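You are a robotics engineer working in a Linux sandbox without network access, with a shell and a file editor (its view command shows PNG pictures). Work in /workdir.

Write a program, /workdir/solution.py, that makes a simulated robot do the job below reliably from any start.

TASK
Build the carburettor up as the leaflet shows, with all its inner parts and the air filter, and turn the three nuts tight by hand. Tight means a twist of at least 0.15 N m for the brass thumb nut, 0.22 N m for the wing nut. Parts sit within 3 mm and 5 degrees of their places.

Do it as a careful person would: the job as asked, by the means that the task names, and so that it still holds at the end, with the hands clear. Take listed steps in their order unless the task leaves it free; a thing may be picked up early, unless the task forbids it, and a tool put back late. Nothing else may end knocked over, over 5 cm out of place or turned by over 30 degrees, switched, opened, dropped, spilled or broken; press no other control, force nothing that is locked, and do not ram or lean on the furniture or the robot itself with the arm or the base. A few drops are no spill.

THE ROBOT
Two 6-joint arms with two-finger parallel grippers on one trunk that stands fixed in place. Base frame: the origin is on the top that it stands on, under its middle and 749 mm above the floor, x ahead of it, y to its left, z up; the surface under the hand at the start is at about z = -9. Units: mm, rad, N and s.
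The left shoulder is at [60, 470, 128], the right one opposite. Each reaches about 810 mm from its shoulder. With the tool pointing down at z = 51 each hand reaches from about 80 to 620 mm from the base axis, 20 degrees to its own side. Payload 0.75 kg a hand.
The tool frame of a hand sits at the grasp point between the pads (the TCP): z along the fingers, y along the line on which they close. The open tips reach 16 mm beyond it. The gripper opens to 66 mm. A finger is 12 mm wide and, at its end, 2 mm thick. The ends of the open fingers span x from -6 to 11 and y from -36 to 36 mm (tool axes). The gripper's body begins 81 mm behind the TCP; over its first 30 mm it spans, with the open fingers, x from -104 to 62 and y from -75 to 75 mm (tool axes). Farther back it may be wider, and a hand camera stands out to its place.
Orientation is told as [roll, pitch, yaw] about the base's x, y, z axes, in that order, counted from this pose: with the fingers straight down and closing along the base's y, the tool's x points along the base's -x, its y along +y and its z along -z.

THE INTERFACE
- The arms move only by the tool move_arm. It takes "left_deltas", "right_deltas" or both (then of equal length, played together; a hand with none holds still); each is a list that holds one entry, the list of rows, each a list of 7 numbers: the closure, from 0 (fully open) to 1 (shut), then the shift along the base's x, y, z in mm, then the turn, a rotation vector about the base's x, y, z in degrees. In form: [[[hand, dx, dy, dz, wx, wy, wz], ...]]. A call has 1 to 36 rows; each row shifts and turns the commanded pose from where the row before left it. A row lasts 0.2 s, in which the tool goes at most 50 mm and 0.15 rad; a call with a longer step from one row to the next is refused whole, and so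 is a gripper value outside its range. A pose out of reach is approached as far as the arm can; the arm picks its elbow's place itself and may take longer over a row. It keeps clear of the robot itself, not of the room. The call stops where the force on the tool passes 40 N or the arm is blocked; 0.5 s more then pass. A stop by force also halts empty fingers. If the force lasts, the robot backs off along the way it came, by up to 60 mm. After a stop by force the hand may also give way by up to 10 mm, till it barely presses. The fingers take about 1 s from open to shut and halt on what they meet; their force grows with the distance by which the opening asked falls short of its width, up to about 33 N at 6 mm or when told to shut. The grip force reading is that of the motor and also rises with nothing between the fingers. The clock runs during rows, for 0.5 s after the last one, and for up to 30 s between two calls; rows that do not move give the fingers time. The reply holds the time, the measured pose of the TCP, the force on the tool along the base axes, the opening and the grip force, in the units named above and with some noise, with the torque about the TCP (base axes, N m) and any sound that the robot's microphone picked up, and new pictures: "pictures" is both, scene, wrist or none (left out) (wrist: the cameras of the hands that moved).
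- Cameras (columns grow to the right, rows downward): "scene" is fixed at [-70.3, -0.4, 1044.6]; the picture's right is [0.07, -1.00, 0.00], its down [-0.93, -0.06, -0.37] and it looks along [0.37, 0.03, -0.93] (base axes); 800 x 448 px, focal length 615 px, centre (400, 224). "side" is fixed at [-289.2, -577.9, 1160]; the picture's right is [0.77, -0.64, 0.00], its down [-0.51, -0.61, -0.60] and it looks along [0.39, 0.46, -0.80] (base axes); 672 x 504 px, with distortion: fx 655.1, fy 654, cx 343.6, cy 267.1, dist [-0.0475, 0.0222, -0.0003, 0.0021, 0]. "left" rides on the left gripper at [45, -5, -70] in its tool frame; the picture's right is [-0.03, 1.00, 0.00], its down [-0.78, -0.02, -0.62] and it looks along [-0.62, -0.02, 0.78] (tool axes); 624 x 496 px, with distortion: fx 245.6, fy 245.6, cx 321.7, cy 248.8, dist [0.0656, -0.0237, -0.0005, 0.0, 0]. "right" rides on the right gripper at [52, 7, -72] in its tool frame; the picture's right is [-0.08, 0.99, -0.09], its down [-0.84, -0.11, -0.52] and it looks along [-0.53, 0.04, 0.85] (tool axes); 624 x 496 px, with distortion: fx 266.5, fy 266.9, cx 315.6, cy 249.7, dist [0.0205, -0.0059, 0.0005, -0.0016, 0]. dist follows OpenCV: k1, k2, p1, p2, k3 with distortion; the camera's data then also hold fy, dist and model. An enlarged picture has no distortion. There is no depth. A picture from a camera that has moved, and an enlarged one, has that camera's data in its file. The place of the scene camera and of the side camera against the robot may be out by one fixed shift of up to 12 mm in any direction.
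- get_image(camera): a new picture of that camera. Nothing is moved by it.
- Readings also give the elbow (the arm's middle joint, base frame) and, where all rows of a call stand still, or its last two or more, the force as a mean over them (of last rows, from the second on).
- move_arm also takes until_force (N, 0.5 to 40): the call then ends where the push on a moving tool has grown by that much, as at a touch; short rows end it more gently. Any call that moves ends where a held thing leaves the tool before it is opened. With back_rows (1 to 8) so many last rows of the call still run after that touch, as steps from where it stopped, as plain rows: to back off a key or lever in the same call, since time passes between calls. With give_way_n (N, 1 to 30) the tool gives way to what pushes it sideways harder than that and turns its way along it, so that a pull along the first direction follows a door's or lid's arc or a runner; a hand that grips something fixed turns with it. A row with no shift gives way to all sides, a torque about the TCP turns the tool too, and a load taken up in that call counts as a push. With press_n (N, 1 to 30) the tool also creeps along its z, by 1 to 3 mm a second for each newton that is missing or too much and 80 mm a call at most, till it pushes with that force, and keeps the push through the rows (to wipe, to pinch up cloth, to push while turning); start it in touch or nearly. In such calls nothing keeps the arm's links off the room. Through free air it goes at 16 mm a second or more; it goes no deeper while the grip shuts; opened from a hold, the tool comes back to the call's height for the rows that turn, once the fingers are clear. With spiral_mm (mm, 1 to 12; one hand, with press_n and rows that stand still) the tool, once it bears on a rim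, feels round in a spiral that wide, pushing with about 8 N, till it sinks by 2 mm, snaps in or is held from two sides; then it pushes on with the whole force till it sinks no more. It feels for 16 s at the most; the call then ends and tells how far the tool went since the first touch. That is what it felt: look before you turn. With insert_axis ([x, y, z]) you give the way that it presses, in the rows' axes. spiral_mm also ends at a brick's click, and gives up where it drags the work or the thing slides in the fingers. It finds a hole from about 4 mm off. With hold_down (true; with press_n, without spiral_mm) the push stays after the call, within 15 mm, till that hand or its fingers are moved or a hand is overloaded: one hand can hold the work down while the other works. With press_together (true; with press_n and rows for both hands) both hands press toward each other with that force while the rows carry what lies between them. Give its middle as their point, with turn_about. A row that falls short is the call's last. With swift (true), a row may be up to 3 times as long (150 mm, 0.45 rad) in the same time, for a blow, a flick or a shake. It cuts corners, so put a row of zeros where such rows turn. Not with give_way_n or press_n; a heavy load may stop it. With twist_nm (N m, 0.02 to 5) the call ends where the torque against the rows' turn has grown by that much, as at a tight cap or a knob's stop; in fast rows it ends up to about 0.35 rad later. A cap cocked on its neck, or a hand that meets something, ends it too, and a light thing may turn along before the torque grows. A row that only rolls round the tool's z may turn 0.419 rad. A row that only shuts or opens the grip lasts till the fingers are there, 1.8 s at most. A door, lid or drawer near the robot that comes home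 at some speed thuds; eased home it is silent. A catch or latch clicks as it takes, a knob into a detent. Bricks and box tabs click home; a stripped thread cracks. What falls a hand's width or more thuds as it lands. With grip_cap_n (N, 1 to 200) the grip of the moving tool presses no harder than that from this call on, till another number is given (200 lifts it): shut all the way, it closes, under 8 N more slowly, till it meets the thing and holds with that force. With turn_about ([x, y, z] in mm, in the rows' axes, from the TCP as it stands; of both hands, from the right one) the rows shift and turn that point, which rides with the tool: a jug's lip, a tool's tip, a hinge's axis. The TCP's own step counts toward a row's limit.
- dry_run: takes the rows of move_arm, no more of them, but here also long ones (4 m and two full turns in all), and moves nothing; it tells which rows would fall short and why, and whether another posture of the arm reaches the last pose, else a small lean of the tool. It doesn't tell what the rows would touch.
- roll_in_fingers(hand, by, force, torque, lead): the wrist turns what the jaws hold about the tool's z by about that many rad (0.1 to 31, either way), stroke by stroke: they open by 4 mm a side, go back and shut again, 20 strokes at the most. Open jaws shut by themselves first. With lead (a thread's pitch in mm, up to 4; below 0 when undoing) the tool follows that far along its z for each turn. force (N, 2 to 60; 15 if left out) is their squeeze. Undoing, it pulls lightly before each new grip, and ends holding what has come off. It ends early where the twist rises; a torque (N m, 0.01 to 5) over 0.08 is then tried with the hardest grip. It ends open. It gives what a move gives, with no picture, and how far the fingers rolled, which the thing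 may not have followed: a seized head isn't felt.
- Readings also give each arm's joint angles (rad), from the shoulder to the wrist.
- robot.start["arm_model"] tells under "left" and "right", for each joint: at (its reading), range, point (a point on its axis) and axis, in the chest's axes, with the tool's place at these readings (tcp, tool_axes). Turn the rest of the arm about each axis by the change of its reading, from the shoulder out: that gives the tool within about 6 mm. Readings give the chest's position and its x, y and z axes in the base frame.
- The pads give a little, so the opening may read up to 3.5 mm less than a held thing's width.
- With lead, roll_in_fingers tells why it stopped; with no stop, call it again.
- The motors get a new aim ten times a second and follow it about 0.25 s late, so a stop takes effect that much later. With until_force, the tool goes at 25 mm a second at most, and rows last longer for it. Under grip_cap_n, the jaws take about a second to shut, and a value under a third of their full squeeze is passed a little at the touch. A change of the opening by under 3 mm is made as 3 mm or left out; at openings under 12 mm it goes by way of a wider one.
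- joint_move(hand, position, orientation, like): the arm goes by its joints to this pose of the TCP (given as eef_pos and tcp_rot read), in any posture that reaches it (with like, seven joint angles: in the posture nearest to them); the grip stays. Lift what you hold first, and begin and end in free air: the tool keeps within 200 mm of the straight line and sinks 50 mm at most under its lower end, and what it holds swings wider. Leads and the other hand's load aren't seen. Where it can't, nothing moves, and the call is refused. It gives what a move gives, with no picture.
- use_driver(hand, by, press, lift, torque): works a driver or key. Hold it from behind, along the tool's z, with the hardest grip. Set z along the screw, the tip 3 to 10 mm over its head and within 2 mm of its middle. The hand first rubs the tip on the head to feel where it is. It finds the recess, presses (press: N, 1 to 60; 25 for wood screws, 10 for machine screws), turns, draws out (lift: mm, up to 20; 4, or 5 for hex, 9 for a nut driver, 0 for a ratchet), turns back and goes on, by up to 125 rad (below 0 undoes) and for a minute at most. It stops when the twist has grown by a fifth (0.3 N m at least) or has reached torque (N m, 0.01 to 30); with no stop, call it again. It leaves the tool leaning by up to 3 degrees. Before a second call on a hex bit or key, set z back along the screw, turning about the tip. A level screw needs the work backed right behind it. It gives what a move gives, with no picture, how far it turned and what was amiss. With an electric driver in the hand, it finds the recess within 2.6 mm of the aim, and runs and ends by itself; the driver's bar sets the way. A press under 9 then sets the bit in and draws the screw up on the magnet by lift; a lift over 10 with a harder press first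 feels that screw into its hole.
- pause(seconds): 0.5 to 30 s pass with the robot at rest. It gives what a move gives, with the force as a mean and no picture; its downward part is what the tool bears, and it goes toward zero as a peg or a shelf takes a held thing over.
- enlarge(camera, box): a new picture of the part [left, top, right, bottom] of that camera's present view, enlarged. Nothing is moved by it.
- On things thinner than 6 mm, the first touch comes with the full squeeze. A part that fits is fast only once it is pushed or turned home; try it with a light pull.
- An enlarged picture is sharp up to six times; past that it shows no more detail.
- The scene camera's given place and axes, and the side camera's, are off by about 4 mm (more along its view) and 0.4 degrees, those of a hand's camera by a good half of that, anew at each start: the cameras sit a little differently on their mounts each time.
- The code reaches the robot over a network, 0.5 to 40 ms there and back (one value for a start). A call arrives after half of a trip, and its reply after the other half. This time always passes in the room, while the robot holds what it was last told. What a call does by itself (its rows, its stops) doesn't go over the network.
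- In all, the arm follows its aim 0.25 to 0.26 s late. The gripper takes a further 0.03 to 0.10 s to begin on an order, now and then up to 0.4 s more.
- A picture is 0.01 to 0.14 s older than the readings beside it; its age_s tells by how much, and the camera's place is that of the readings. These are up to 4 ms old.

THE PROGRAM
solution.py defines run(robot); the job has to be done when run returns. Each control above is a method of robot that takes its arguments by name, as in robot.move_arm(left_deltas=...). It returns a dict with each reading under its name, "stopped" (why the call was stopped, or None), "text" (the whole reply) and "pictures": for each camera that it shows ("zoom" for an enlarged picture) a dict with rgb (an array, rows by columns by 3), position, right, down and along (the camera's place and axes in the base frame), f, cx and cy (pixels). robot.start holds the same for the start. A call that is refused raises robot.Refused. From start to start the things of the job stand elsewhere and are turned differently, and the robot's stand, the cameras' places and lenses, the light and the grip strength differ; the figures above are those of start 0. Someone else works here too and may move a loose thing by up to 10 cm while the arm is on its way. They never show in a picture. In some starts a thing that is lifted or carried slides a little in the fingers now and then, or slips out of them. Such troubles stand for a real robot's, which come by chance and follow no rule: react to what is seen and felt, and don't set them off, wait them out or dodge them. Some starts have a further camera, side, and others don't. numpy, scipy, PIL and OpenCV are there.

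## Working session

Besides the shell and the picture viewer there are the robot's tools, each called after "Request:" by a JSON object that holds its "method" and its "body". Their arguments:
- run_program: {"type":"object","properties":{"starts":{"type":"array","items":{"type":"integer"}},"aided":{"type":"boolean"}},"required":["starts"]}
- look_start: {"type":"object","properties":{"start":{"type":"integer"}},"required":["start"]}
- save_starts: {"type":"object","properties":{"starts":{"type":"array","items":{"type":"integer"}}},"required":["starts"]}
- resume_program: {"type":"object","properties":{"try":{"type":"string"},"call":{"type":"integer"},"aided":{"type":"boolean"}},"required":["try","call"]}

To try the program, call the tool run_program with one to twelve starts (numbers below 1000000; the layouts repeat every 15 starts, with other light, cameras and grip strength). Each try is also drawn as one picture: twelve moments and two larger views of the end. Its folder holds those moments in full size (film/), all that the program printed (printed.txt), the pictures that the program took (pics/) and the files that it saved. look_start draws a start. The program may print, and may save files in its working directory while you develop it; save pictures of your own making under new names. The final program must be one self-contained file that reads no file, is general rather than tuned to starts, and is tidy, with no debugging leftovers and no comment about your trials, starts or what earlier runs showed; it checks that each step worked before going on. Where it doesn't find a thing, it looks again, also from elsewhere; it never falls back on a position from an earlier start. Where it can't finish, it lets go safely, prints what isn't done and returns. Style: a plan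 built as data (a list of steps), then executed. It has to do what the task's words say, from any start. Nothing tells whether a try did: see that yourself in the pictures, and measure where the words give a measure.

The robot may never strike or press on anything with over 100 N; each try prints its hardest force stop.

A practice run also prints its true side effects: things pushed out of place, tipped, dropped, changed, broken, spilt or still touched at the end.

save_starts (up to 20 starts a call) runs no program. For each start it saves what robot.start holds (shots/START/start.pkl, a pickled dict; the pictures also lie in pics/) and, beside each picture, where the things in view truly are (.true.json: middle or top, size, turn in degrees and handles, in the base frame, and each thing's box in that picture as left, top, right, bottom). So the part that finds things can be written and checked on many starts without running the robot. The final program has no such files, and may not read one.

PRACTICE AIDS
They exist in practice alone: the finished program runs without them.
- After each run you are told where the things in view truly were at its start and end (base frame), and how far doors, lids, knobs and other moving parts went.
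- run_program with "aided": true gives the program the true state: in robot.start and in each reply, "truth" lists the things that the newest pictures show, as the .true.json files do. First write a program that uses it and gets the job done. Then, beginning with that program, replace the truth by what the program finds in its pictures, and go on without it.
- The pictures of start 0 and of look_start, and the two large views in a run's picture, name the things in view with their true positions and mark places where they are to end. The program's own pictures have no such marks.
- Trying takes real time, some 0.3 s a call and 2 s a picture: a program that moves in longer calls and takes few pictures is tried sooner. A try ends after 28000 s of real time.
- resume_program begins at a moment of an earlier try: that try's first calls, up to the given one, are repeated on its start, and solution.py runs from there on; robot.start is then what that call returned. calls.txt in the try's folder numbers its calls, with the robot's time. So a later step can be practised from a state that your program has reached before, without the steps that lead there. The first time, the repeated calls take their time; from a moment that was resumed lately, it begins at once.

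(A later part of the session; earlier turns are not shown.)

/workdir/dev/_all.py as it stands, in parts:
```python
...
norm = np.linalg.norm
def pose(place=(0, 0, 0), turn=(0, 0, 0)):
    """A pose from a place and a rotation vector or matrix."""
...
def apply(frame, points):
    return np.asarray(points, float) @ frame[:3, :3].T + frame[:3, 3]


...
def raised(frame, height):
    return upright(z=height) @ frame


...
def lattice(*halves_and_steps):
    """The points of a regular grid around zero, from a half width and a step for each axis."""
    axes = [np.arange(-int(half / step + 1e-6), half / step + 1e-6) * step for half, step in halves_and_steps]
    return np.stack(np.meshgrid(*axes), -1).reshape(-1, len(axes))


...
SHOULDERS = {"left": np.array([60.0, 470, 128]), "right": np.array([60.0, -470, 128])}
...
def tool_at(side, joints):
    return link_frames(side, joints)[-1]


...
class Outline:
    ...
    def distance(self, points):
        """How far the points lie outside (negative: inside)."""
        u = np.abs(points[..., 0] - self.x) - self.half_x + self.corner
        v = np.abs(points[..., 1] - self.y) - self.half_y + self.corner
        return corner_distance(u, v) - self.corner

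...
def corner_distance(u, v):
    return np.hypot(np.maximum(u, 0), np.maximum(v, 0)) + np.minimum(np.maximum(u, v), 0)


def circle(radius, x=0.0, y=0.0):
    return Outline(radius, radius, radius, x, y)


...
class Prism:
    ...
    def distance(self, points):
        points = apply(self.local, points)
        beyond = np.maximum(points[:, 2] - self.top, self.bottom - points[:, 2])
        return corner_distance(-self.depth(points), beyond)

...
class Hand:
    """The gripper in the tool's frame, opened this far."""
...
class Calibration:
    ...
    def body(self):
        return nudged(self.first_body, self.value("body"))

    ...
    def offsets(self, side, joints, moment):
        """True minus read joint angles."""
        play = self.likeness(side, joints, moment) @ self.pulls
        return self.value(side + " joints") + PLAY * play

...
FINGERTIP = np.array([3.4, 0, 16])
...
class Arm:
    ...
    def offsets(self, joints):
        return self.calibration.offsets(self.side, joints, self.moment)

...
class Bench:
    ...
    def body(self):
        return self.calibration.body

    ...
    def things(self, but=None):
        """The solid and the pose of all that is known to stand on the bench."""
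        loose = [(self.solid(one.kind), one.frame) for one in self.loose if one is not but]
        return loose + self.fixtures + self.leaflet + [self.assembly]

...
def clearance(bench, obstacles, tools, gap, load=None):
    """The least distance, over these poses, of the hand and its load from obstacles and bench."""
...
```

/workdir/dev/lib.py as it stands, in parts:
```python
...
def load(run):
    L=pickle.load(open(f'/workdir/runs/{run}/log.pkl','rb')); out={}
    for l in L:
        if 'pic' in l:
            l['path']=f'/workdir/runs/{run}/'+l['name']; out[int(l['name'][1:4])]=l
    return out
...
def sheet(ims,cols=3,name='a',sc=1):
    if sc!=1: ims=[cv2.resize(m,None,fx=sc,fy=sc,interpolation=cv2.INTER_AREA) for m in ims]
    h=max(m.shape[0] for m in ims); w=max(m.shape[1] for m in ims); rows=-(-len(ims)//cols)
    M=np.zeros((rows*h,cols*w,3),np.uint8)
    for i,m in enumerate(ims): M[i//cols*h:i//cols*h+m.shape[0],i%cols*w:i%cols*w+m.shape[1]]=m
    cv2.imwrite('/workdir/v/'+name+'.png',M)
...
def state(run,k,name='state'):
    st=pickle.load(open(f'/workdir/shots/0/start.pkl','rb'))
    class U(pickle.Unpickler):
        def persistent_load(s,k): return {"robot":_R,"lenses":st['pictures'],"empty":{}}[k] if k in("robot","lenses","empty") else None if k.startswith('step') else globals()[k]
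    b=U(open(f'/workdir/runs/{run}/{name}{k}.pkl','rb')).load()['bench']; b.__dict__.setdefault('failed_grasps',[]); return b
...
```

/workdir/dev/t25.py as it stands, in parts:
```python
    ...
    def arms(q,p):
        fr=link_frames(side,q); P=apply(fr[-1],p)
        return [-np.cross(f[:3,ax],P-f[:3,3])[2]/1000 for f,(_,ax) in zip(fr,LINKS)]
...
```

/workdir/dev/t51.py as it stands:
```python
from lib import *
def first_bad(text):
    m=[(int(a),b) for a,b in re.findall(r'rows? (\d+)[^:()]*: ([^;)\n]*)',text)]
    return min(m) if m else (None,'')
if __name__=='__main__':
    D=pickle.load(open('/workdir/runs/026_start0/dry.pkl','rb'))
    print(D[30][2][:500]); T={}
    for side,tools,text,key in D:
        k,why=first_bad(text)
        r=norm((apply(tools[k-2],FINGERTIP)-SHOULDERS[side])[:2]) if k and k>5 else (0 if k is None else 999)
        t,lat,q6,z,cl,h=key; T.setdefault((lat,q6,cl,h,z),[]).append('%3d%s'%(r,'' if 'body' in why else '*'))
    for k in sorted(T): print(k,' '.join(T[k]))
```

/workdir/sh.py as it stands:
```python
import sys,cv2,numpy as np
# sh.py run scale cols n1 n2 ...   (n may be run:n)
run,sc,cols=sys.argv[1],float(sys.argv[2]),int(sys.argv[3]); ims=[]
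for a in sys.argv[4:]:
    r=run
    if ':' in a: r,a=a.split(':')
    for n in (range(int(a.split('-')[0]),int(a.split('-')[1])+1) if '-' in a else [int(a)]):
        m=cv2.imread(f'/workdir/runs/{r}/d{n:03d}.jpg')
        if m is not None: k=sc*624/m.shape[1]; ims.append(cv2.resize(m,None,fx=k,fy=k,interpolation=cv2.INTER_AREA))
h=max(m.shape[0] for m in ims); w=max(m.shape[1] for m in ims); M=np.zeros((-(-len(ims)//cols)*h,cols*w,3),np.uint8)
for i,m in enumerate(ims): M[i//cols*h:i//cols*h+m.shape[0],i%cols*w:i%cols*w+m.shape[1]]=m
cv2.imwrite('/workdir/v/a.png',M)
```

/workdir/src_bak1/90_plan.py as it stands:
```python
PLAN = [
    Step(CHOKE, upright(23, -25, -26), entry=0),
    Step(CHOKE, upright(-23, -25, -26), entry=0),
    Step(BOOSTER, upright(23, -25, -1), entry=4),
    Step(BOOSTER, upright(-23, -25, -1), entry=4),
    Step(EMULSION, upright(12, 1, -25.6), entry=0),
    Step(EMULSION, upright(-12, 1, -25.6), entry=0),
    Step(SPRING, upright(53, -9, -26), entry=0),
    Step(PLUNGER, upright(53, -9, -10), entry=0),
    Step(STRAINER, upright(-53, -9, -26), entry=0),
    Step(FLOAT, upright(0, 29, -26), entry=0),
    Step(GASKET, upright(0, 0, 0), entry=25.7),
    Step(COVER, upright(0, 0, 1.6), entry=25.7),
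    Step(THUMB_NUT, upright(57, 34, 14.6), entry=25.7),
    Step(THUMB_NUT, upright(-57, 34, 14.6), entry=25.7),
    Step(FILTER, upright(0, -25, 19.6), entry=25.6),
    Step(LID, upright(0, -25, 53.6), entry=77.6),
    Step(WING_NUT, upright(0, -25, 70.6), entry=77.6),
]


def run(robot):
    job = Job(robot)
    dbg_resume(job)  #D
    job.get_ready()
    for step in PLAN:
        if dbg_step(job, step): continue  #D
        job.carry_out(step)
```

```bash
cd /workdir && cat > dev/t52.py <<'E'
from t51 import *
from scipy.optimize import least_squares
B=[];P=[];OK=[]
for run in ('024_start0','024_start1','026_start0','026_start1'):
    for side,tools,text,*_ in pickle.load(open(f'/workdir/runs/{run}/dry.pkl','rb')):
        k,why=first_bad(text); n=5 if run<'025' else 4
        if k and k>n+1 and 'body' in why:
            t=(tools[k-2]+tools[k-1])/2; w=norm((tools[k-2]-tools[k-1])[:3,3])
            (P if norm(t[:2,3])<norm((t[:3,3]-SHOULDERS[side])[:2]) else B).append((side,t,w))
        elif not k: OK.append((side,tools[-1]))
print(len(B),len(P),len(OK))
T=np.array([pose(-SHOULDERS[s]*(1,1,0))@t for s,t,w in B]); W=np.array([w for s,t,w in B])
def pts(T,p): return np.einsum('nij,kj->nki',T[:,:3,:3],p)+T[:,None,:3,3]
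def box(q,c,h):
    d=np.abs(q-c)-h; return norm(np.maximum(d,0),axis=-1)+np.minimum(d.max(-1),0)
def sph(v):
    S=v.reshape(-1,4); return np.r_[S,S*(1,-1,1,1)]
def dist(v,T):
    S=sph(v[6:]); return box(pts(T,S[:,:3]),np.array([v[0],0,v[1]]),v[2:5])-S[:,3]
v0=np.array([0,55,80,75,35,0, 0,34,10,22, 0,34,-46,60, 0,0,-120,70, -70,0,-100,40.])
best=None
for i in range(12):
    v=v0+np.random.default_rng(i).normal(0,5,len(v0))*(i>0)
    r=least_squares(lambda v:np.r_[dist(v,T).min(1)/(W/4),(v-v0)/30],v,loss='soft_l1')
    if best is None or r.cost<best.cost: best=r
v=best.x; e=dist(v,T); print(best.cost,v[:6]); print(v[6:].reshape(-1,4),np.bincount(e.argmin(1)%4)); e=e.min(1); print(np.percentile(e,[0,1,5,25,50,75,95,99,100]),np.percentile(e[W<5.5],[0,1,5,25,50,75,95,99,100]))
pickle.dump((B,P,OK,v),open('/workdir/dev/self.pkl','wb'))
E
python dev/t52.py
```

```text
556 133 201
1137.2637601196436 [-17.23  56.11  55.91  30.55  -9.95  -0.42]
[[   3.95   31.11    9.32   79.74]
 [  -0.17   44.    -27.48   92.79]
 [   0.4    42.72  -82.1   110.68]
 [ -98.25    0.   -114.71   91.39]] [215 215 113  13]
[-18.69 -13.48  -8.56  -2.71   0.     2.97  11.56  25.4   73.09] [-18.69 -15.43  -8.7   -2.29  -0.09   2.52  12.64  25.8   28.73]
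```

```bash
cd /workdir && cat > dev/t53.py <<'E'
from t51 import *
from scipy.optimize import least_squares
B,P,OK,_=pickle.load(open('/workdir/dev/self.pkl','rb'))
T=np.array([pose(-SHOULDERS[s]*(1,1,0))@t for s,t,w in B]); W=np.array([w for s,t,w in B])
def pts(T,p): return np.einsum('nij,kj->nki',T[:,:3,:3],p)+T[:,None,:3,3]
def base(q,v):
    return corner_distance(Outline(v[1],v[2],v[3],x=v[0]).distance(q.reshape(-1,3)),np.maximum(q[...,2]-v[5],v[4]-q[...,2]).ravel()).reshape(q.shape[:-1])
def hand(v):
    H=Hand(v[0]).fingers+(0,0,v[1]); f=np.concatenate([np.linspace(H[:,k],H[:,k+1],4).reshape(-1,3) for k in range(3)])
    u=np.array(list(np.ndindex(5,5,2)))/(4,4,1)
    return np.r_[f,np.array([v[2],-v[4],v[5]-30])+u*(v[3]-v[2],2*v[4],30)]
def dist(v,T): return base(pts(T,hand(v[7:])),v)-v[6]
for v0 in ([0,100,100,5,20,85,3, 66,0,-104,62,75,-81.],[0,75,75,40,20,65,28, 66,0,-104,62,75,-81.],[0,90,90,10,30,75,12, 72,0,-40,40,50,-60.]):
    v0=np.array(v0)
    r=least_squares(lambda v:np.r_[dist(v,T).min(1)/(W/4),(v-v0)/30],v0,loss='soft_l1',max_nfev=40)
    v=r.x; e=dist(v,T); print(r.cost,v,np.bincount(e.argmin(1)//32)); e=e.min(1); print(np.percentile(e,[0,1,5,25,50,75,95,99,100]),np.percentile(e[W<5.5],[0,1,5,25,50,75,95,99,100]))
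E
python dev/t53.py
```

```text
1731.261192190071 [  10.17  129.18  131.67  -18.75  -23.28  142.89  -49.53   79.95   13.35 -108.26   65.31   65.06  -83.25] [217  90 180  34  35]
[-25.78 -19.6  -14.22  -4.07   0.08   6.12  13.33  23.12  80.01] [-25.78 -17.72 -10.76  -4.07  -0.24   3.35  14.14  23.12  36.15]
1484.7976183349006 [ -29.15   89.35   50.61   28.61   50.78   61.54   50.15   60.28    0.85  -93.8    37.89   50.51 -103.6 ] [303  30 201  18   4]
[-27.88 -20.48 -14.63  -4.31   0.16   3.11  12.64  22.58  73.78] [-20.4  -17.68 -12.55  -3.25   0.03   2.17  11.35  22.81  28.97]
1377.7758328594873 [   0.31  122.7   111.31   86.24    9.54  113.77  -17.44   65.39    4.2  -102.56   59.02   -0.01  -77.01] [276  38 198  22  22]
[-27.79 -19.04 -12.53  -3.31   0.1    3.3   13.47  22.84  84.85] [-16.49 -14.95 -10.06  -1.94  -0.08   1.79  10.96  26.91  37.12]
```

```bash
cd /workdir && cat > dev/t54.py <<'E'
from t51 import *
# space that the hand (66 open) visits in allowed poses
A=[]
for run in ('024_start0','024_start1','026_start0','026_start1'):
    for side,tools,text,*_ in pickle.load(open(f'/workdir/runs/{run}/dry.pkl','rb')):
        k,why=first_bad(text); n=5 if run<'025' else 4
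        A+=[(side,t) for t in tools[n:(k-1 if k else 99)]]
H=Hand(66).fingers; f=np.concatenate([np.linspace(H[:,k],H[:,k+1],5).reshape(-1,3) for k in range(2)])
Q=np.concatenate([apply(t,f)-SHOULDERS[s]*(1,1,0) for s,t in A]); R=np.concatenate([apply(t,f) for s,t in A])
ims=[]
for X in Q,R:
  for z0,z1 in ((-20,10),(10,22),(22,45),(45,80),(80,110),(110,160)):
    m=np.zeros((300,300,3),np.uint8); q=X[(X[:,2]>z0)&(X[:,2]<z1)&(abs(X[:,:2]).max(1)<149)]
    for sg in 1,-1: m[(150+sg*q[:,1]).astype(int),(150+q[:,0]).astype(int)]=255
    cv2.circle(m,(150,150),100 if X is Q else 60,(0,0,255)); cv2.putText(m,f'{z0}-{z1} {norm(q[:,:2],axis=1).min():.0f}',(100,150),0,.5,(0,255,255)); ims.append(m)
sheet(ims,6)
E
python dev/t54.py
```

```text
(no output)
```

View /workdir/v/a.png

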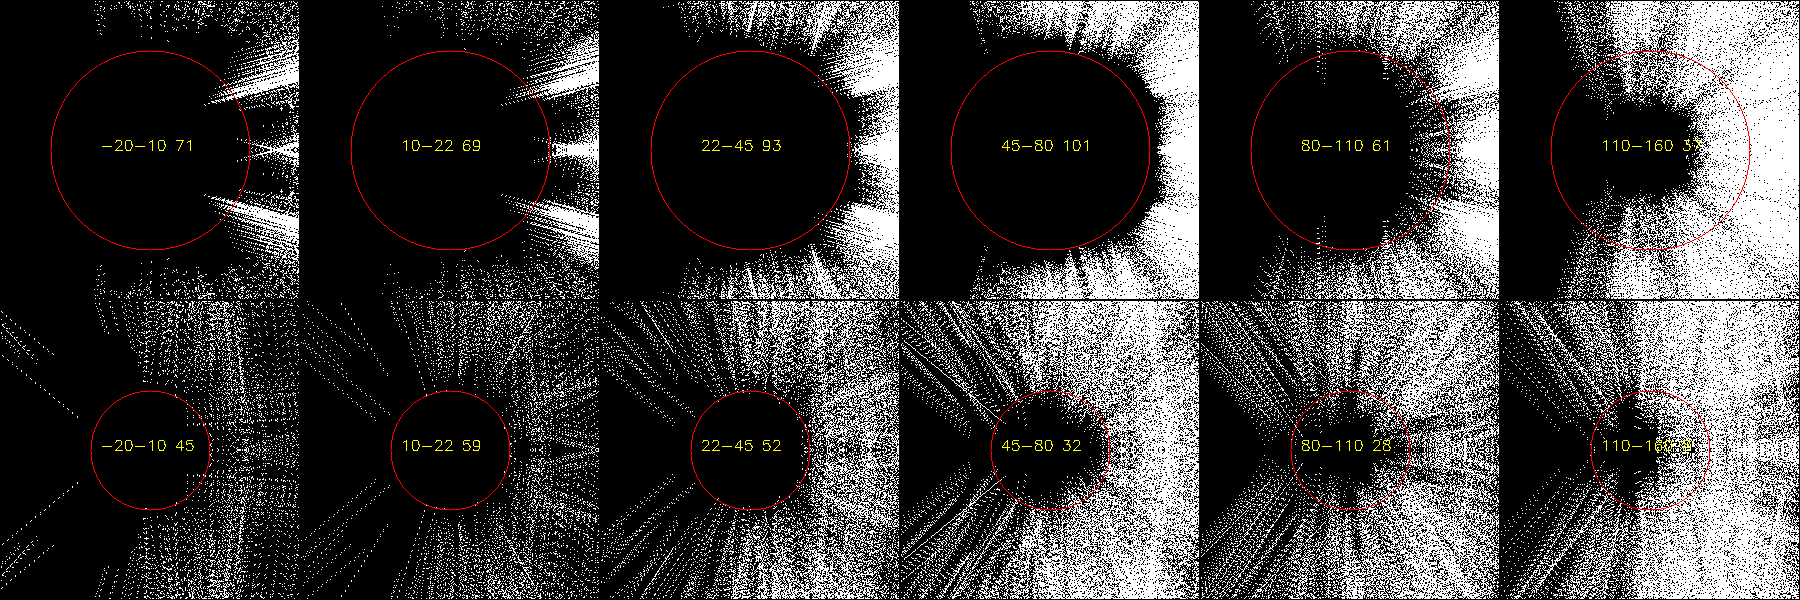

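```bash
cd /workdir && ./ev 025_start10 0 16 | cut -c1-110 | grep -vE "seat 0|shut|dropped for" | sed 's/ \[[-0-9. ]*\] tilt/ tilt/' | head -120
```

```text
54|STEP 0 choke tube t=71
54|  plan choke tube 4.34 left tilt 3.44
68|DROP seat 3.31
78|STEP 1 choke tube t=140
78|  plan choke tube 4.34 left tilt 3.10
115|STEP 2 booster venturi t=189
115|  plan booster venturi 0.21 left tilt 0.17
129|DROP seat 2.66
139|MISHAP the booster venturi is not seen in its seat
157|  pic 58 trace 0.72 [234.95 67.37 70.4 ] lean 11
157|  plan booster venturi 1.53 left tilt 11.26
191|STEP 3 booster venturi t=313
191|  plan booster venturi 0.25 left tilt 0.62
202|DROP lift -29.90
228|  pic 85 trace 0.72 [302.49 334.31 -1.29] lean 178
228|  plan booster venturi inf
228|  plan booster venturi inf
228|MISHAP no hand can bring the booster venturi to its seat
246|  pic 88 trace 0.68 [302.2 334.45 -1.15] lean 179
246|  plan booster venturi inf
246|  plan booster venturi inf
246|MISHAP no hand can bring the booster venturi to its seat
246|FAILED
248|STEP 4 emulsion tube t=434
248|  plan emulsion tube 0.70 left tilt 2.84
262|DROP seat -1.95
272|MISHAP the emulsion tube is not seen in its seat
290|  pic 100 trace 0.68 [284.09 113.11 41.05] lean 85
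290|  plan emulsion tube inf
290|  plan emulsion tube inf
290|MISHAP no hand can bring the emulsion tube to its seat
308|  pic 106 trace 0.55 [283.98 113.25 41.19] lean 86
308|  plan emulsion tube inf
308|  plan emulsion tube inf
308|MISHAP no hand can bring the emulsion tube to its seat
308|FAILED
310|STEP 5 emulsion tube t=573
310|  plan emulsion tube 0.62 left tilt 2.84
325|DROP seat -5.60
335|MISHAP the emulsion tube is not seen in its seat
354|  pic 118 trace 0.66 [283.36 115.15 48.82] lean 88
354|  plan emulsion tube 9.60 right tilt 41.76
398|MISHAP the emulsion tube is not seen in its seat
417|  pic 142 trace 0.69 [285.7 108.28 41.09] lean 86
417|  plan emulsion tube inf
417|  plan emulsion tube inf
417|MISHAP no hand can bring the emulsion tube to its seat
417|FAILED
418|STEP 6 pump spring t=803
418|  plan pump spring 10.44 left tilt 2.84
430|DROP lift 4.26
456|  pic 147 trace 0.67 [139.07 246.03 -1.67] lean 3
456|  plan pump spring 9.80 left tilt 2.52
458|MISHAP the pump spring is not where it was
476|  pic 151 trace 0.71 [ 88.66 287.04 -0.77] lean 2
476|  plan pump spring 9.89 left tilt 1.69
561|STEP 7 pump plunger t=1019
561|  plan pump plunger 0.65 left tilt 2.84
572|DROP lift 39.75
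598|  pic 214 trace 0.48 [193.17 229.84 -1.74] lean 146
598|  plan pump plunger inf
598|  plan pump plunger inf
598|MISHAP no hand can bring the pump plunger to its seat
616|  pic 217 trace 0.49 [198.75 235.15 -1.48] lean 142
616|  plan pump plunger inf
616|  plan pump plunger inf
616|MISHAP no hand can bring the pump plunger to its seat
616|FAILED
618|STEP 8 fuel strainer t=1145
618|  plan fuel strainer 1.40 left tilt 20.92
630|DROP lift -14.01
656|  pic 222 trace 0.82 [ 53.19 267.56 -0.78] lean 88
656|  plan fuel strainer 3.90 left tilt 36.55
656|  travel left [ 52.79 241.04 65.23] spare -0.93 rows 9
701|STEP 9 float t=1278
701|  plan float 9.49 left tilt 0.82
713|DROP lift -6.35
739|  pic 257 trace 0.80 [355.07 262.66 5.74] lean 89
739|  plan float inf
739|  plan float inf
739|MISHAP no hand can bring the float to its seat
757|  pic 260 trace 0.62 [355.26 262.72 5.69] lean 62
757|  plan float inf
757|  plan float inf
757|MISHAP no hand can bring the float to its seat
757|FAILED
759|STEP 10 gasket t=1409
759|  plan gasket 8.59 left tilt 0.07
773|DROP lift 0.97
800|  pic 265 trace 0.91 [236.33 -92.31 1.68] lean 1
800|  plan gasket 8.46 left tilt 0.79
835|STEP 11 top cover t=1563
835|  plan top cover 1.38 right tilt 28.29
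851|DROP seat -1.64
861|MISHAP the top cover is not seen in its seat
880|  pic 295 trace 0.21 [248.03 99.08 34.28] lean 12
902|  pic 299 trace 0.13 [239.54 92.47 99.38] lean 2
920|  pic 302 trace 0.14 [240.86 93.38 98.71] lean 3
938|  pic 305 trace 0.07 [ 283.34 -113.99 35.27] lean 16
959|  pic 309 trace 0.13 [239.98 90.69 99.8 ] lean 1
1000|  pic 315 trace 0.08 [395.04 371.03 39.6 ] lean 31
1018|  pic 318 trace 0.09 [375.07 394.71 44.35] lean 27
1036|  pic 321 trace 0.15 [169.75 140.98 38.82] lean 16
1054|  pic 324 trace 0.03 [-21.31 155.91 53.08] lean 27
1077|  pic 329 trace 0.03 [ 227. -202.34 50.21] lean 22
1095|  pic 332 trace 0.05 [ 295.89 -153.96 41.92] lean 23
1115|  pic 336 trace 0.11 [241.27 89.43 95.89] lean 2
1136|  pic 340 trace 0.03 [ 171.27 -126.77 45.89] lean 5
1154|  pic 343 trace 0.02 [ 105.22 -284.45 50.33] lean 25
1174|  pic 347 trace 0.25 [239.32 92.61 94.61] lean 0
1193|  pic 350 trace 0.04 [427.79 -54.84 37.3 ] lean 27
1211|  pic 353 trace 0.04 [ 457.78 -111.62 25.15] lean 8
1231|  pic 357 trace 0.01 [ 578.63 -225.54 48.71] lean 22
1249|  pic 360 trace 0.02 [ 518.64 -162.39 48.5 ] lean 9
1267|  pic 363 trace 0.01 [ 529.31 -268.5 35.81] lean 12
1287|  pic 367 trace 0.18 [240.03 89.91 96.78] lean 1
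1305|  pic 370 trace 0.17 [238.6 91.69 96.1 ] lean 1
1325|  pic 374 trace 0.04 [ 213.44 -149.06 49.09] lean 24
1345|  pic 378 trace 0.13 [236.72 88.63 98.74] lean 4
1365|  pic 382 trace 0.27 [246.77 91.16 109.75] lean 9
```

```bash
cd /workdir && ./lg 025_start10 1 11 11 | head -14 | cut -c1-150; python sh.py 025_start10 0.75 4 85 100 214 257 291 292 295 309
```

```text
835|STEP 11 top cover t=1563 cpu=1738
835|  plan top cover 1.38 right [ 0.39 -0.2 1.04 0.68 0.85 -2.04] tilt 28.29
837|  pic 284 inspect top cover 0.75 [-2.88 0.35 -1.55 -0.52 -0.25 -0.49]
840|  pic 285 inspect top cover 0.75 [-0.23 -0.1 0.02 -0.1 -0.01 0.11]
845|  shut 38.60 of 38.02
851|DROP seat -1.64
861|  pic 288 seat 0.13 [-0.71 -0.74 -2.15 -1.21 0.97 2.01]
861|MISHAP the top cover is not seen in its seat
880|  TRACE 16 cpu=1746
880|  fallen top cover 1856 [0.14 0.17 0.14 0.17 0.17 0.13 0.12 0.12 0.16 0.15 0.13 0.13 0.11 0.21 0.14 0.09 0.19]
880|  pic 295 trace 0.21 [248.03 99.08 34.28] lean 12
882|  pic 296 search [] [[162. 38. -6.] [172. 122. -6.] [280. -90. -6.]]
902|  TRACE 17 cpu=1781
902|  fallen top cover 630 [0.03 0.03 0.02 0.03 0.03 0.03 0.02 0.02 0.03 0.03 0.03 0.03 0.02 0.03 0.03 0.02 0.13]
```

View /workdir/v/a.png

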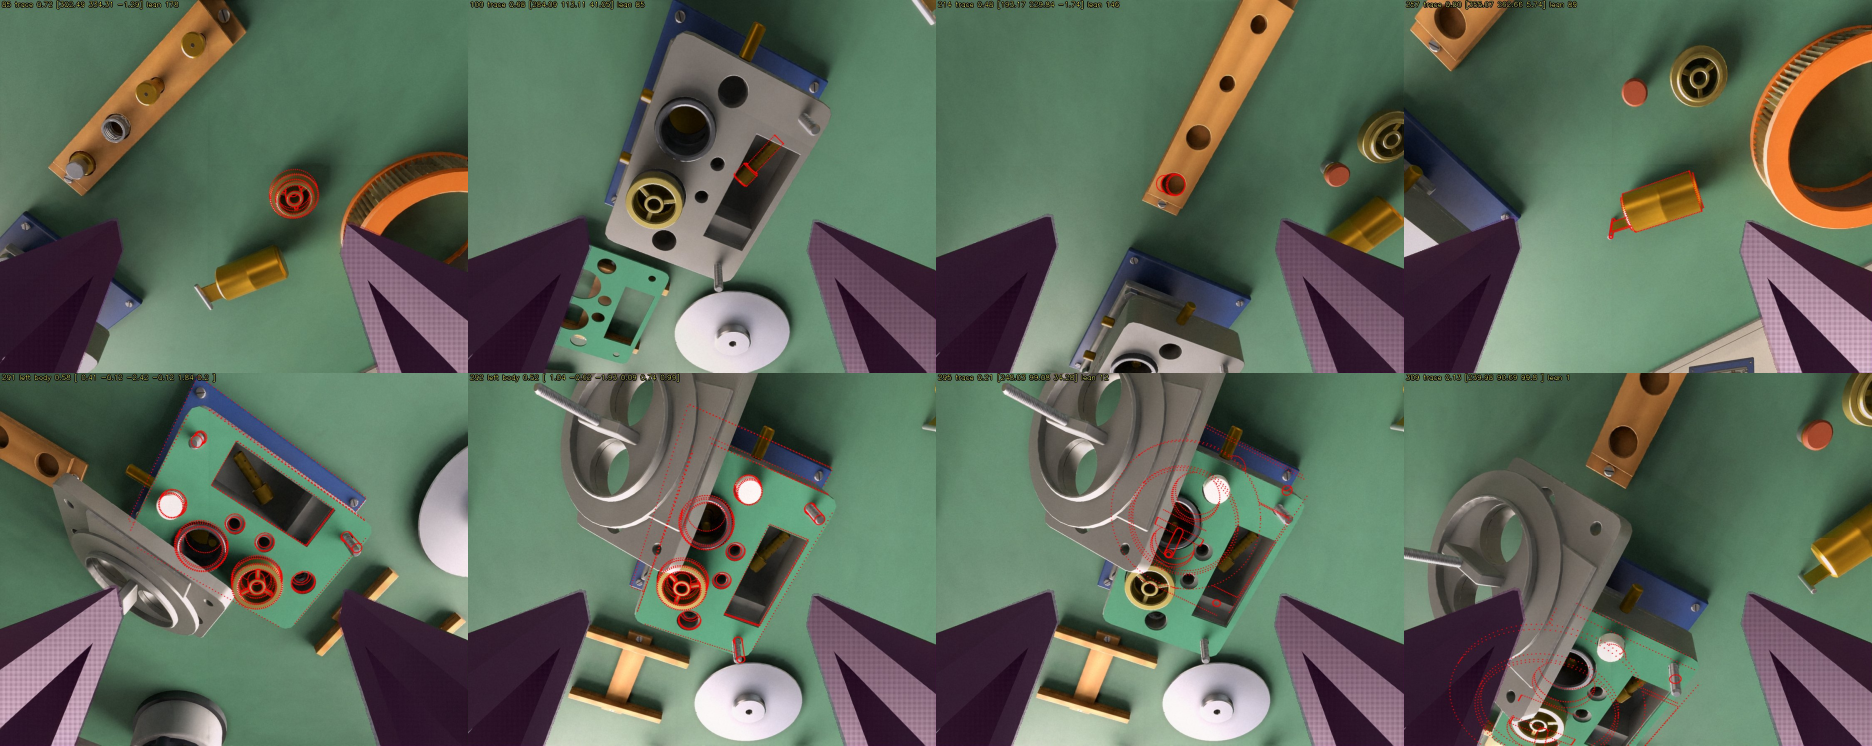

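```bash
cd /workdir && ./ev 025_start12 0 16 | cut -c1-110 | grep -vE "seat 0|shut|dropped for" | sed 's/ \[[-0-9. ]*\] tilt/ tilt/' | head -100
```

```text
54|STEP 0 choke tube t=74
54|  plan choke tube 4.28 left tilt 3.44
65|DROP lift 32.81
91|  pic 23 trace 0.67 [302.44 261.1 12.59] lean 90
91|  plan choke tube 10.95 left tilt 38.98
102|MISHAP the fingers missed the choke tube
125|  pic 28 trace 0.75 [280.59 258.44 12.14] lean 90
125|  plan choke tube 10.60 left tilt 29.68
137|  travel left [227.48 9.82 132.42] spare -19.44 rows 25
137|MISHAP the left arm has no free way
138|FAILED
138|STEP 1 choke tube t=267
165|STEP 2 booster venturi t=308
165|  plan booster venturi 0.10 left tilt 0.62
178|DROP lift 38.76
204|  pic 55 trace 0.76 [296.12 291.62 1.56] lean 0
204|  plan booster venturi 0.08 left tilt 0.48
251|MISHAP the booster venturi is not seen in its seat
269|  pic 87 trace 0.34 [235.62 13.7 60.97] lean 141
289|  pic 91 trace 0.31 [240.86 186.84 17.95] lean 97
310|  pic 95 trace 0.27 [ 188.37 -166.02 8.4 ] lean 151
333|  plan booster venturi 1.16 left tilt 1.62
371|MISHAP the booster venturi is not seen in its seat
371|FAILED
373|STEP 3 booster venturi t=680
373|  plan booster venturi 0.18 left tilt 0.64
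375|MISHAP the booster venturi is not where it was
418|  pic 128 trace 0.20 [ 191.72 -122.72 5.81] lean 165
436|  pic 131 trace 0.29 [237.41 186.41 16.21] lean 76
454|  pic 134 trace 0.16 [ 197.91 -166.08 19.78] lean 95
480|  pic 141 trace 0.39 [458.18 276.91 17.07] lean 89
504|  pic 147 trace 0.48 [461.46 262.45 14.73] lean 71
504|  plan booster venturi inf
504|  plan booster venturi inf
504|MISHAP no hand can bring the booster venturi to its seat
522|  pic 150 trace 0.49 [458.37 287.43 15.5 ] lean 82
522|  plan booster venturi inf
522|  plan booster venturi inf
522|MISHAP no hand can bring the booster venturi to its seat
522|FAILED
524|STEP 4 emulsion tube t=1002
524|  plan emulsion tube 0.64 left tilt 2.82
535|DROP lift 26.79
561|  pic 155 trace 0.46 [230. 208.13 7.94] lean 68
561|  plan emulsion tube 3.66 left tilt 39.69
579|MISHAP the emulsion tube is not in the fingers as it was
580|  put down at [143.65 35.48 38.58] lean 0.00 hand 27.80
588|  plan emulsion tube 0.60 left tilt 0.00
590|MISHAP the emulsion tube is not where it was
590|FAILED
591|STEP 5 emulsion tube t=1164
591|  plan emulsion tube 0.64 left tilt 2.82
602|DROP lift 15.03
628|  pic 167 trace 0.59 [308.6 351.46 0.29] lean 88
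628|  plan emulsion tube 5.84 left tilt 28.36
673|  height after press 6.64 0.77 [ 0.03 -0.37 6.64 -1.37 -1.32 0. ]
693|STEP 6 pump spring t=1347
693|  plan pump spring 10.66 left tilt 7.20
702|MISHAP the fingers missed the pump spring
725|  pic 214 trace 0.45 [229.29 183.62 15.79] lean 68
725|  plan pump spring 13.27 left tilt 24.94
727|MISHAP the pump spring is not where it was
745|  pic 218 trace 0.45 [227.97 184.07 7.08] lean 11
745|  plan pump spring 10.80 left tilt 1.59
809|MISHAP the pump spring is not in the fingers as it was
810|FAILED
810|  put down at [171.47 7.74 37.22] lean 0.00 hand 16.37
819|STEP 7 pump plunger t=1575
819|  plan pump plunger 0.91 left tilt 2.82
821|MISHAP the pump plunger is not where it was
877|  pic 270 trace 0.60 [188.08 -21.73 1.13] lean 97
877|  plan pump plunger inf
877|  plan pump plunger 14.48 right tilt 30.30
881|MISHAP the right arm did not get there (FORCE at 58 N 
881|  plan pump plunger inf
881|  plan pump plunger 21.56 right tilt 30.08
884|MISHAP the right arm did not get there (FORCE at 62 N 
884|FAILED
885|STEP 8 fuel strainer t=1719
885|  plan fuel strainer 0.68 left tilt 1.02
900|DROP lift 30.37
926|  pic 277 trace 0.65 [245.53 365.52 7.71] lean 68
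926|  plan fuel strainer 3.12 left tilt 24.44
958|STEP 9 float t=1849
958|  plan float 10.83 left tilt 9.25
977|DROP seat 3.46
987|STEP 10 gasket t=1901
987|  plan gasket 4.23 right tilt 10.15
1007|DROP seat 5.55
1017|MISHAP the gasket is not seen in its seat
1036|  pic 313 trace 0.91 [256.84 36.65 75.14] lean 20
1036|  plan gasket 13.72 right tilt 26.37
1069|STEP 11 top cover t=2059
1069|  plan top cover 0.77 right tilt 10.06
1086|DROP seat -3.16
1096|STEP 12 thumb nut t=2109
1096|  plan thumb nut 0.02 right tilt 0.29
1109|DROP lift -39.95
1135|  pic 342 trace 0.42 [ 418.67 -242.91 2.12] lean 91
1157|  pic 347 trace 0.59 [ 418.21 -243.13 -0.56] lean 91
```

```bash
cd /workdir && ./lg 025_start12 1 0 0 | sed -n 8,22p | cut -c1-130; ./lg 025_start12 2 7 7 | grep -A9 "pic 270" | cut -c1-170; python sh.py 025_start12 0.75 4 23 25 155 157 214 270 271 025_start8:92
```

```text
69|  lost at [292.07 225.49 29.31] 0.00
91|  TRACE 1 cpu=43
91|  fallen choke tube 37156 [0.67 0. 0. 0.67 0.28 0. 0.37 0.32 0. 0. 0.41 0.41 0. 0.36 0.37 0. 0. ]
91|  pic 23 trace 0.67 [302.44 261.1 12.59] lean 90
91|  plan choke tube 10.95 left [-0.31 0.35 0.43 -0.61 1.25 -0.46] tilt 38.98
93|  pic 24 inspect choke tube 0.74 [ 2.13 0.45 0.84 -0.1 0.16 -0.05]
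96|  pic 25 inspect choke tube 0.76 [ 0.32 -0.27 -0.42 -0.04 0.06 -0.02]
102|  shut 0.00 of 33.09
102|MISHAP the fingers missed the choke tube
103|  lost at [291.83 253.08 10.58] 0.00
125|  TRACE 2 cpu=109
125|  fallen choke tube 24638 [0.75 0.18 0.74 0.29 0.75 0.26 0.22 0.25 0.22 0.12 0.18 0.21 0.22 0.19 0.2 0.16 0. ]
125|  pic 28 trace 0.75 [280.59 258.44 12.14] lean 90
125|  plan choke tube 10.60 left [-0.38 0.18 0.63 -0.59 1.01 -0.79] tilt 29.68
127|  pic 29 inspect choke tube 0.81 [ 1.3 0.18 1.44 0.08 -0.08 0.56]
877|  pic 270 trace 0.60 [188.08 -21.73 1.13] lean 97
877|  plan pump plunger inf
877|  plan pump plunger 14.48 right [1.11 0.35 0.41 0.75 0.55 1.49] tilt 30.30
877|  travel left [300. 660. 290.] spare 10.18 rows 24
878|   follow l 24 miss [-0.82 -1.22 -1.24] q [ 9.64 1.33 -6.26 -12.57 -1.84 9.33] way [ 1. -1. -1. 1. 1. 1.] aim [-4.6 -3.7 -4.28 -3.3 6.01 -4.25]
878|  travel right [196.26 -37.27 68.55] spare 1.66 rows 25
879|   follow r 25 miss [0.59 0.06 5.15] q [ 3.96 8.86 3.85 -3.03 -10.33 2.55] way [ 1. 1. 1. 1. -1. -1.] aim [-0.05 0.1 0.16 -0.42 -0.08 -0.17]
880|  pic 271 inspect pump plunger 0.75 [-2.82 -0.22 -0.37 -0.19 -0.12 0.11]
881|    TEXT stopped in row 4 (right hand): the force on the tool passed its limit at 58 N (the readings are from after the stop); the commanded pose is now the measured 
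881|MISHAP the right arm did not get there (stopped in row 4 (right hand): the force on the tool passed its limit at 58 N (the readings are from after the stop); the comm
```

View /workdir/v/a.png

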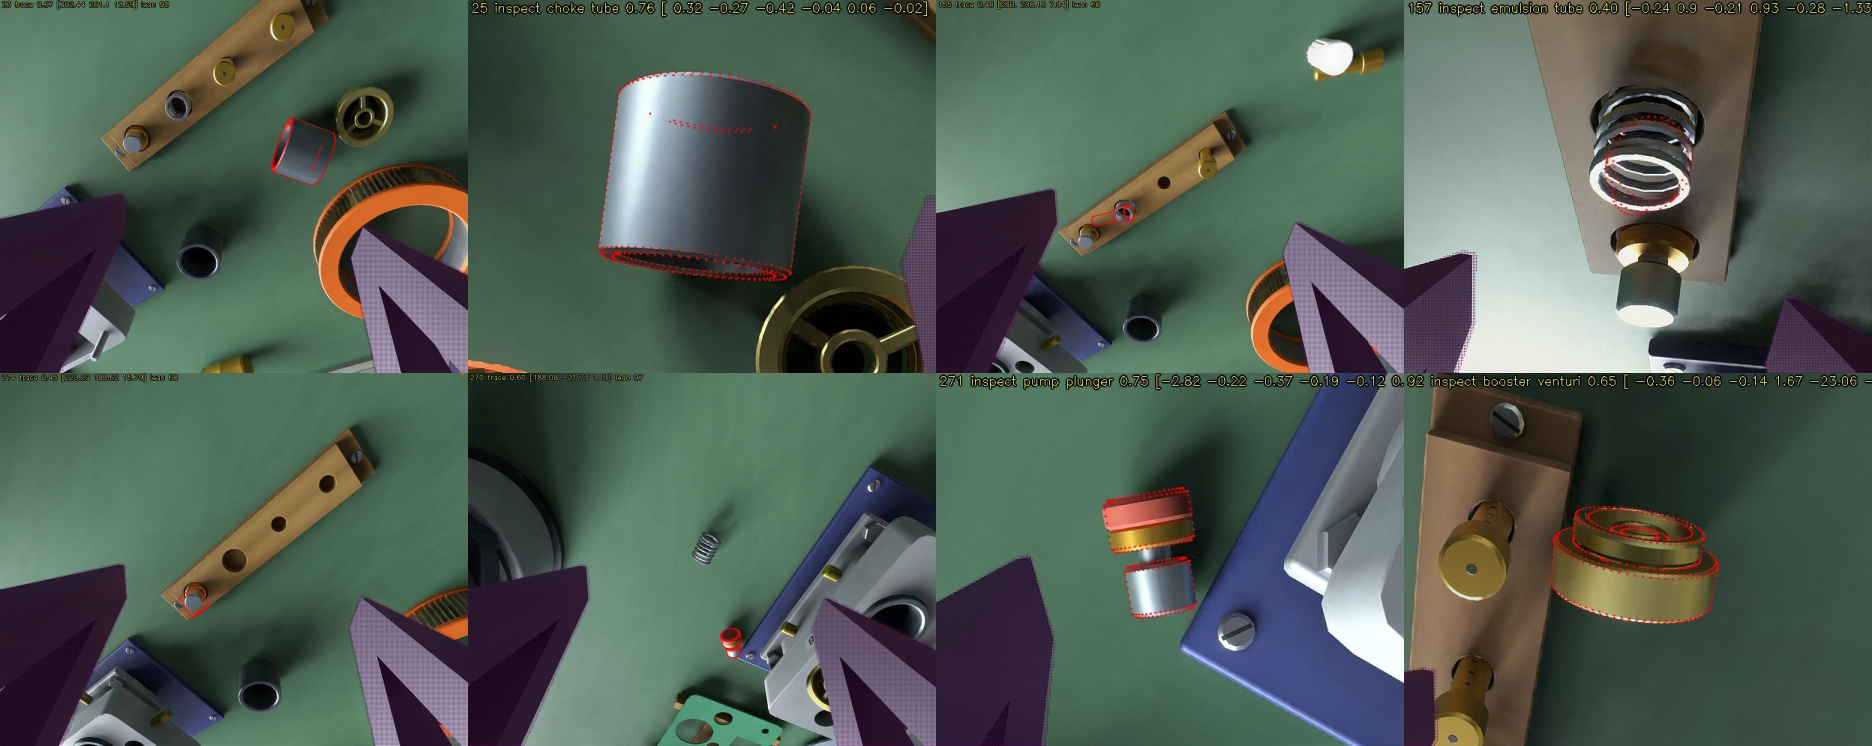

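```bash
cd /workdir && ./lg 025_start12 3 7 7 | grep -E "TRACE|^88[0-4].*(reply|stopped in)" | cut -c1-120 | tail -8; ./lg 025_start8 3 2 5 | grep -E -B2 "TEXT stopped|plan .* tilt [23]" | grep -E "reply|TEXT stopped|plan|trace|travel" | cut -c1-130; ./lg 025_start8 1 2 5 | grep TRACE; cat > dev/t55.py <<'E'
from lib import *
b=state('025_start12',int(sys.argv[1]),'trace')
t=tool_at('right',np.array([1.11,0.35,0.41,0.75,0.55,1.49]))
for h in (60,45,30,15,0):
    tool=raised(t,h); out=[]
    for name,pts in (('body',lattice((83,4),(75,4),(15,15))+(-21,0,-96)),('cam',lattice((24,4),(34,4),(22,4))+(60,0,-78)),('fing',Hand(42).finger_skin)):
        d=[s.distance(f,apply(tool,pts)).min() for s,f in b.things()]; out.append((name,round(min(d)),int(np.argmin(d))-len(d)))
    print(h,tool[:3,3],out,clearance(b,b.things(),[tool],42))
print([t.kind.name for t in b.loose],b.body[:3,3],t[:3,:3].T)
E
python dev/t55.py $(./lg 025_start12 1 7 7 | grep TRACE | tail -1 | awk '{print $3}')
```

```text
877|  TRACE 17 cpu=941
881|    reply r F [-0.8, -5.0, 6.2] T [0.09, -0.17, -0.06] gap 40.30 0.10
881|    TEXT stopped in row 4 (right hand): the force on the tool passed its limit at 58 N (the readings are from after 
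881|MISHAP the right arm did not get there (stopped in row 4 (right hand): the force on the tool passed its limit at 58 
882|    reply r F [-2.8, -12.3, 8.3] T [0.13, -0.27, -0.22] gap 40.60 0.00
884|    reply r F [-2.9, -3.4, -0.6] T [0.1, -0.14, -0.08] gap 41.30 0.00
884|    TEXT stopped in row 4 (right hand): the force on the tool passed its limit at 62 N (the readings are from after 
884|MISHAP the right arm did not get there (stopped in row 4 (right hand): the force on the tool passed its limit at 62 
321|    reply l F [4.7, -0.6, 15.2] T [0.11, 0.0, 0.06] gap 45.60 0.00
322|    reply l F [-0.1, -2.4, 7.1] T [-0.12, 0.5, 0.0] gap 46.40 0.00
322|    TEXT stopped in row 5 (left hand): the force on the tool passed its limit at 48 N (the readings are from after the stop); 
324|  plan emulsion tube 0.80 left [-0.92 -0.17 0.87 0.03 0.82 -0.43] tilt 3.04
365|  pic 97 trace 0.68 [240.42 322.2 -1.5 ] lean 84
365|  pic 98 trace 0.68 [240.42 322.2 -1.5 ] lean 84
365|  plan emulsion tube 6.47 left [-1.07 0.2 0.66 0.39 1.16 0.47] tilt 31.67
374|    reply l F [-2.3, -0.1, 7.7] T [-0.12, 0.1, -0.02] gap 25.70 0.10
374|    TEXT stopped in row 8 (left hand): the force on the tool passed its limit at 44 N (the readings are from after the stop); 
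374|  plan emulsion tube 12.60 left [-1.01 0.14 0.72 0.34 1.05 0.52] tilt 24.48
382|    reply l F [-1.5, -1.0, 7.6] T [-0.12, 0.1, -0.01] gap 25.70 0.40
382|    TEXT stopped in row 8 (left hand): the force on the tool passed its limit at 40 N (the readings are from after the stop); 
383|  plan emulsion tube 19.72 left [-1.02 0.15 0.71 0.35 1.06 0.52] tilt 25.09
393|    reply l F [-2.0, -0.8, 7.5] T [-0.13, 0.1, 0.05] gap 25.70 0.70
393|    TEXT stopped in row 8 (left hand): the force on the tool passed its limit at 45 N (the readings are from after the stop); 
411|  pic 106 trace 0.66 [240.31 322.45 -1.84] lean 80
411|  pic 107 trace 0.66 [240.31 322.45 -1.84] lean 80
411|  plan emulsion tube 21.82 left [-1.11 0.23 0.65 0.44 1.2 0.37] tilt 35.67
420|    reply l F [-2.6, -1.4, 6.1] T [-0.16, 0.08, -0.05] gap 25.00 0.10
420|    TEXT stopped in row 8 (left hand): the force on the tool passed its limit at 45 N (the readings are from after the stop); 
275|  TRACE 3 cpu=248
311|  TRACE 4 cpu=297
365|  TRACE 5 cpu=356
411|  TRACE 6 cpu=457
60 [195.04 -37.9   69.98] [('body', 40, -15), ('cam', 40, -1), ('fing', -1, -1)] -0.5991166046544257
45 [195.04 -37.9   54.98] [('body', 40, -15), ('cam', 40, -1), ('fing', -2, -1)] -2.320521836618536
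30 [195.04 -37.9   39.98] [('body', 37, -1), ('cam', 40, -1), ('fing', -3, -1)] -2.9528458170707097
15 [195.04 -37.9   24.98] [('body', 28, -1), ('cam', 35, -1), ('fing', -2, -1)] -2.47553250406663
0 [195.04 -37.9    9.98] [('body', 14, -15), ('cam', 20, -1), ('fing', -2, -1)] -1.8404722174984696
['filter element', 'filter lid', 'gasket', 'top cover', 'rack', 'choke tube', 'fuel strainer', 'thumb nut', 'thumb nut', 'float', 'wing nut', 'pump spring'] [264.23  32.57  61.26] [[-0.52  0.71  0.49]
 [ 0.84  0.52  0.13]
 [-0.16  0.48 -0.86]]
```

```bash
cd /workdir && ./lg 025_start8 3 4 4 | awk -F'|' '$1>365 && $1<375' | grep -v "TEXT None" | cut -c1-125; cat > dev/t55.py <<'E'
from lib import *
b=state('025_start8',5,'trace'); print(b.level)
f=open('/workdir/runs/025_start8/data.pkl','rb')
while True:
    try: d=pickle.load(f)
    except EOFError: break
    if 370<d[0]<394: q=d[4]; t=tool_at('left',q+b.arms['left'].offsets(q)); print(d[0],apply(t,FINGERTIP),t[2,:3],min(s.distance(fr,apply(raised(t,-7),Hand(26).finger_skin)).min() for s,fr in b.things()))
E
python dev/t55.py; python sh.py 025_start8 0.75 4 97 98 100 107
```

```text
366|    reply l F [0.6, -1.5, 3.5] T [0.17, 0.07, 0.07] gap 41.70 0.10
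366|   follow l 10 miss [-1.96 2.54 -0.1 ] q [ -1.22 16.8 -17.45 3.2 12.72 -1.55] way [-1. 1. 1. 1. -1. -1.] aim [ -2.32 0.39
367|  pic 99 inspect emulsion tube 0.80 [-0.21 -0.61 -4.64 0.57 -0.11 0.97]
368|    reply l F [1.0, -0.2, 2.4] T [0.2, 0.07, 0.09] gap 41.70 0.00
368|   follow l 3 miss [-2.03 1.95 0.53] q [ 3.5 10.56 -12.15 -0.4 3.9 3.44] way [-0. 1. 1. 1. -1. -1.] aim [ -2.2 0.38 -3.5 
369|    reply l F [0.7, -1.9, 3.7] T [0.2, 0.08, 0.09] gap 41.70 0.10
369|   follow l 7 miss [-0.29 -0.37 0.03] q [-0.28 2.24 -0.99 2.43 2.84 -7.31] way [-1. 1. 1. 1. -1. -1.] aim [ -2.31 0.59 -4
369|  settled 1 [ 0.29 0.37 -0.03]
370|  pic 100 inspect emulsion tube 0.84 [-0.28 0.22 1. 0.22 -0.04 0.13]
371|    reply l F [0.7, -1.9, 3.1] T [0.17, 0.04, 0.06] gap 25.70 0.00
372|    reply l F [-2.9, 1.2, 17.2] T [0.0, 0.26, 0.08] gap 26.10 1.20
372|   follow l 2 miss [0.1 0.65 2.93] q [ 0.38 11.71 -3.12 -2.07 -4.33 -6.67] way [-0. 1. 1. 1. -1. -1.] aim [ -2.14 0.65 -4
373|    reply l F [-5.0, -2.9, 37.7] T [0.69, 0.67, 0.27] gap 26.50 2.90
373|   follow l 7 miss [0.33 0.51 9.88] q [ 3.28 30.73 0.19 -3.08 -25.02 -15.12] way [-1. 1. 1. 1. -1. -1.] aim [ -2.2 1.03 -
374|    reply l F [-2.3, -0.1, 7.7] T [-0.12, 0.1, -0.02] gap 25.70 0.10
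374|    TEXT stopped in row 8 (left hand): the force on the tool passed its limit at 44 N (the readings are from after the st
374|MISHAP the left arm did not get there (stopped in row 8 (left hand): the force on the tool passed its limit at 44 N (the 
374|  plan emulsion tube 12.60 left [-1.01 0.14 0.72 0.34 1.05 0.52] tilt 24.48
374|  travel left [235.68 298.6 62.02] spare 3.00 rows 4
-5.894763238038131
372 [237.88 309.08   4.65] [ 0.54  0.01 -0.84] -2.0281698729977378
373 [238.19 308.92   4.56] [ 0.54  0.01 -0.84] -2.155053123240268
375 [238.3  307.22  47.47] [ 0.41  0.01 -0.91] 12.161298489732769
377 [237.04 309.08  21.64] [ 0.43  0.01 -0.9 ] -2.1483008105152646
378 [238.4  308.49  15.05] [ 0.43  0.02 -0.9 ] -1.8398707559969731
381 [238.61 308.85   4.01] [ 0.43  0.02 -0.9 ] -1.5628497049535097
383 [301.12 661.03 273.04] [ 0.    0.02 -1.  ] 188.07548842763967
384 [233.98 307.35  48.  ] [ 0.42  0.02 -0.91] 9.405007757995982
386 [235.54 309.57  19.88] [ 0.46  0.01 -0.89] -2.0901761015912577
387 [238.02 305.05  12.42] [ 0.46  0.02 -0.89] -1.9936853135724257
388 [238.08 305.28  12.86] [ 0.45  0.02 -0.89] -1.9832930991091948
389 [237.7  307.7   12.94] [ 0.46  0.01 -0.89] -1.4355498186532658
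392 [238.15 307.4    4.22] [ 0.45  0.02 -0.89] -1.9173554086332998
```

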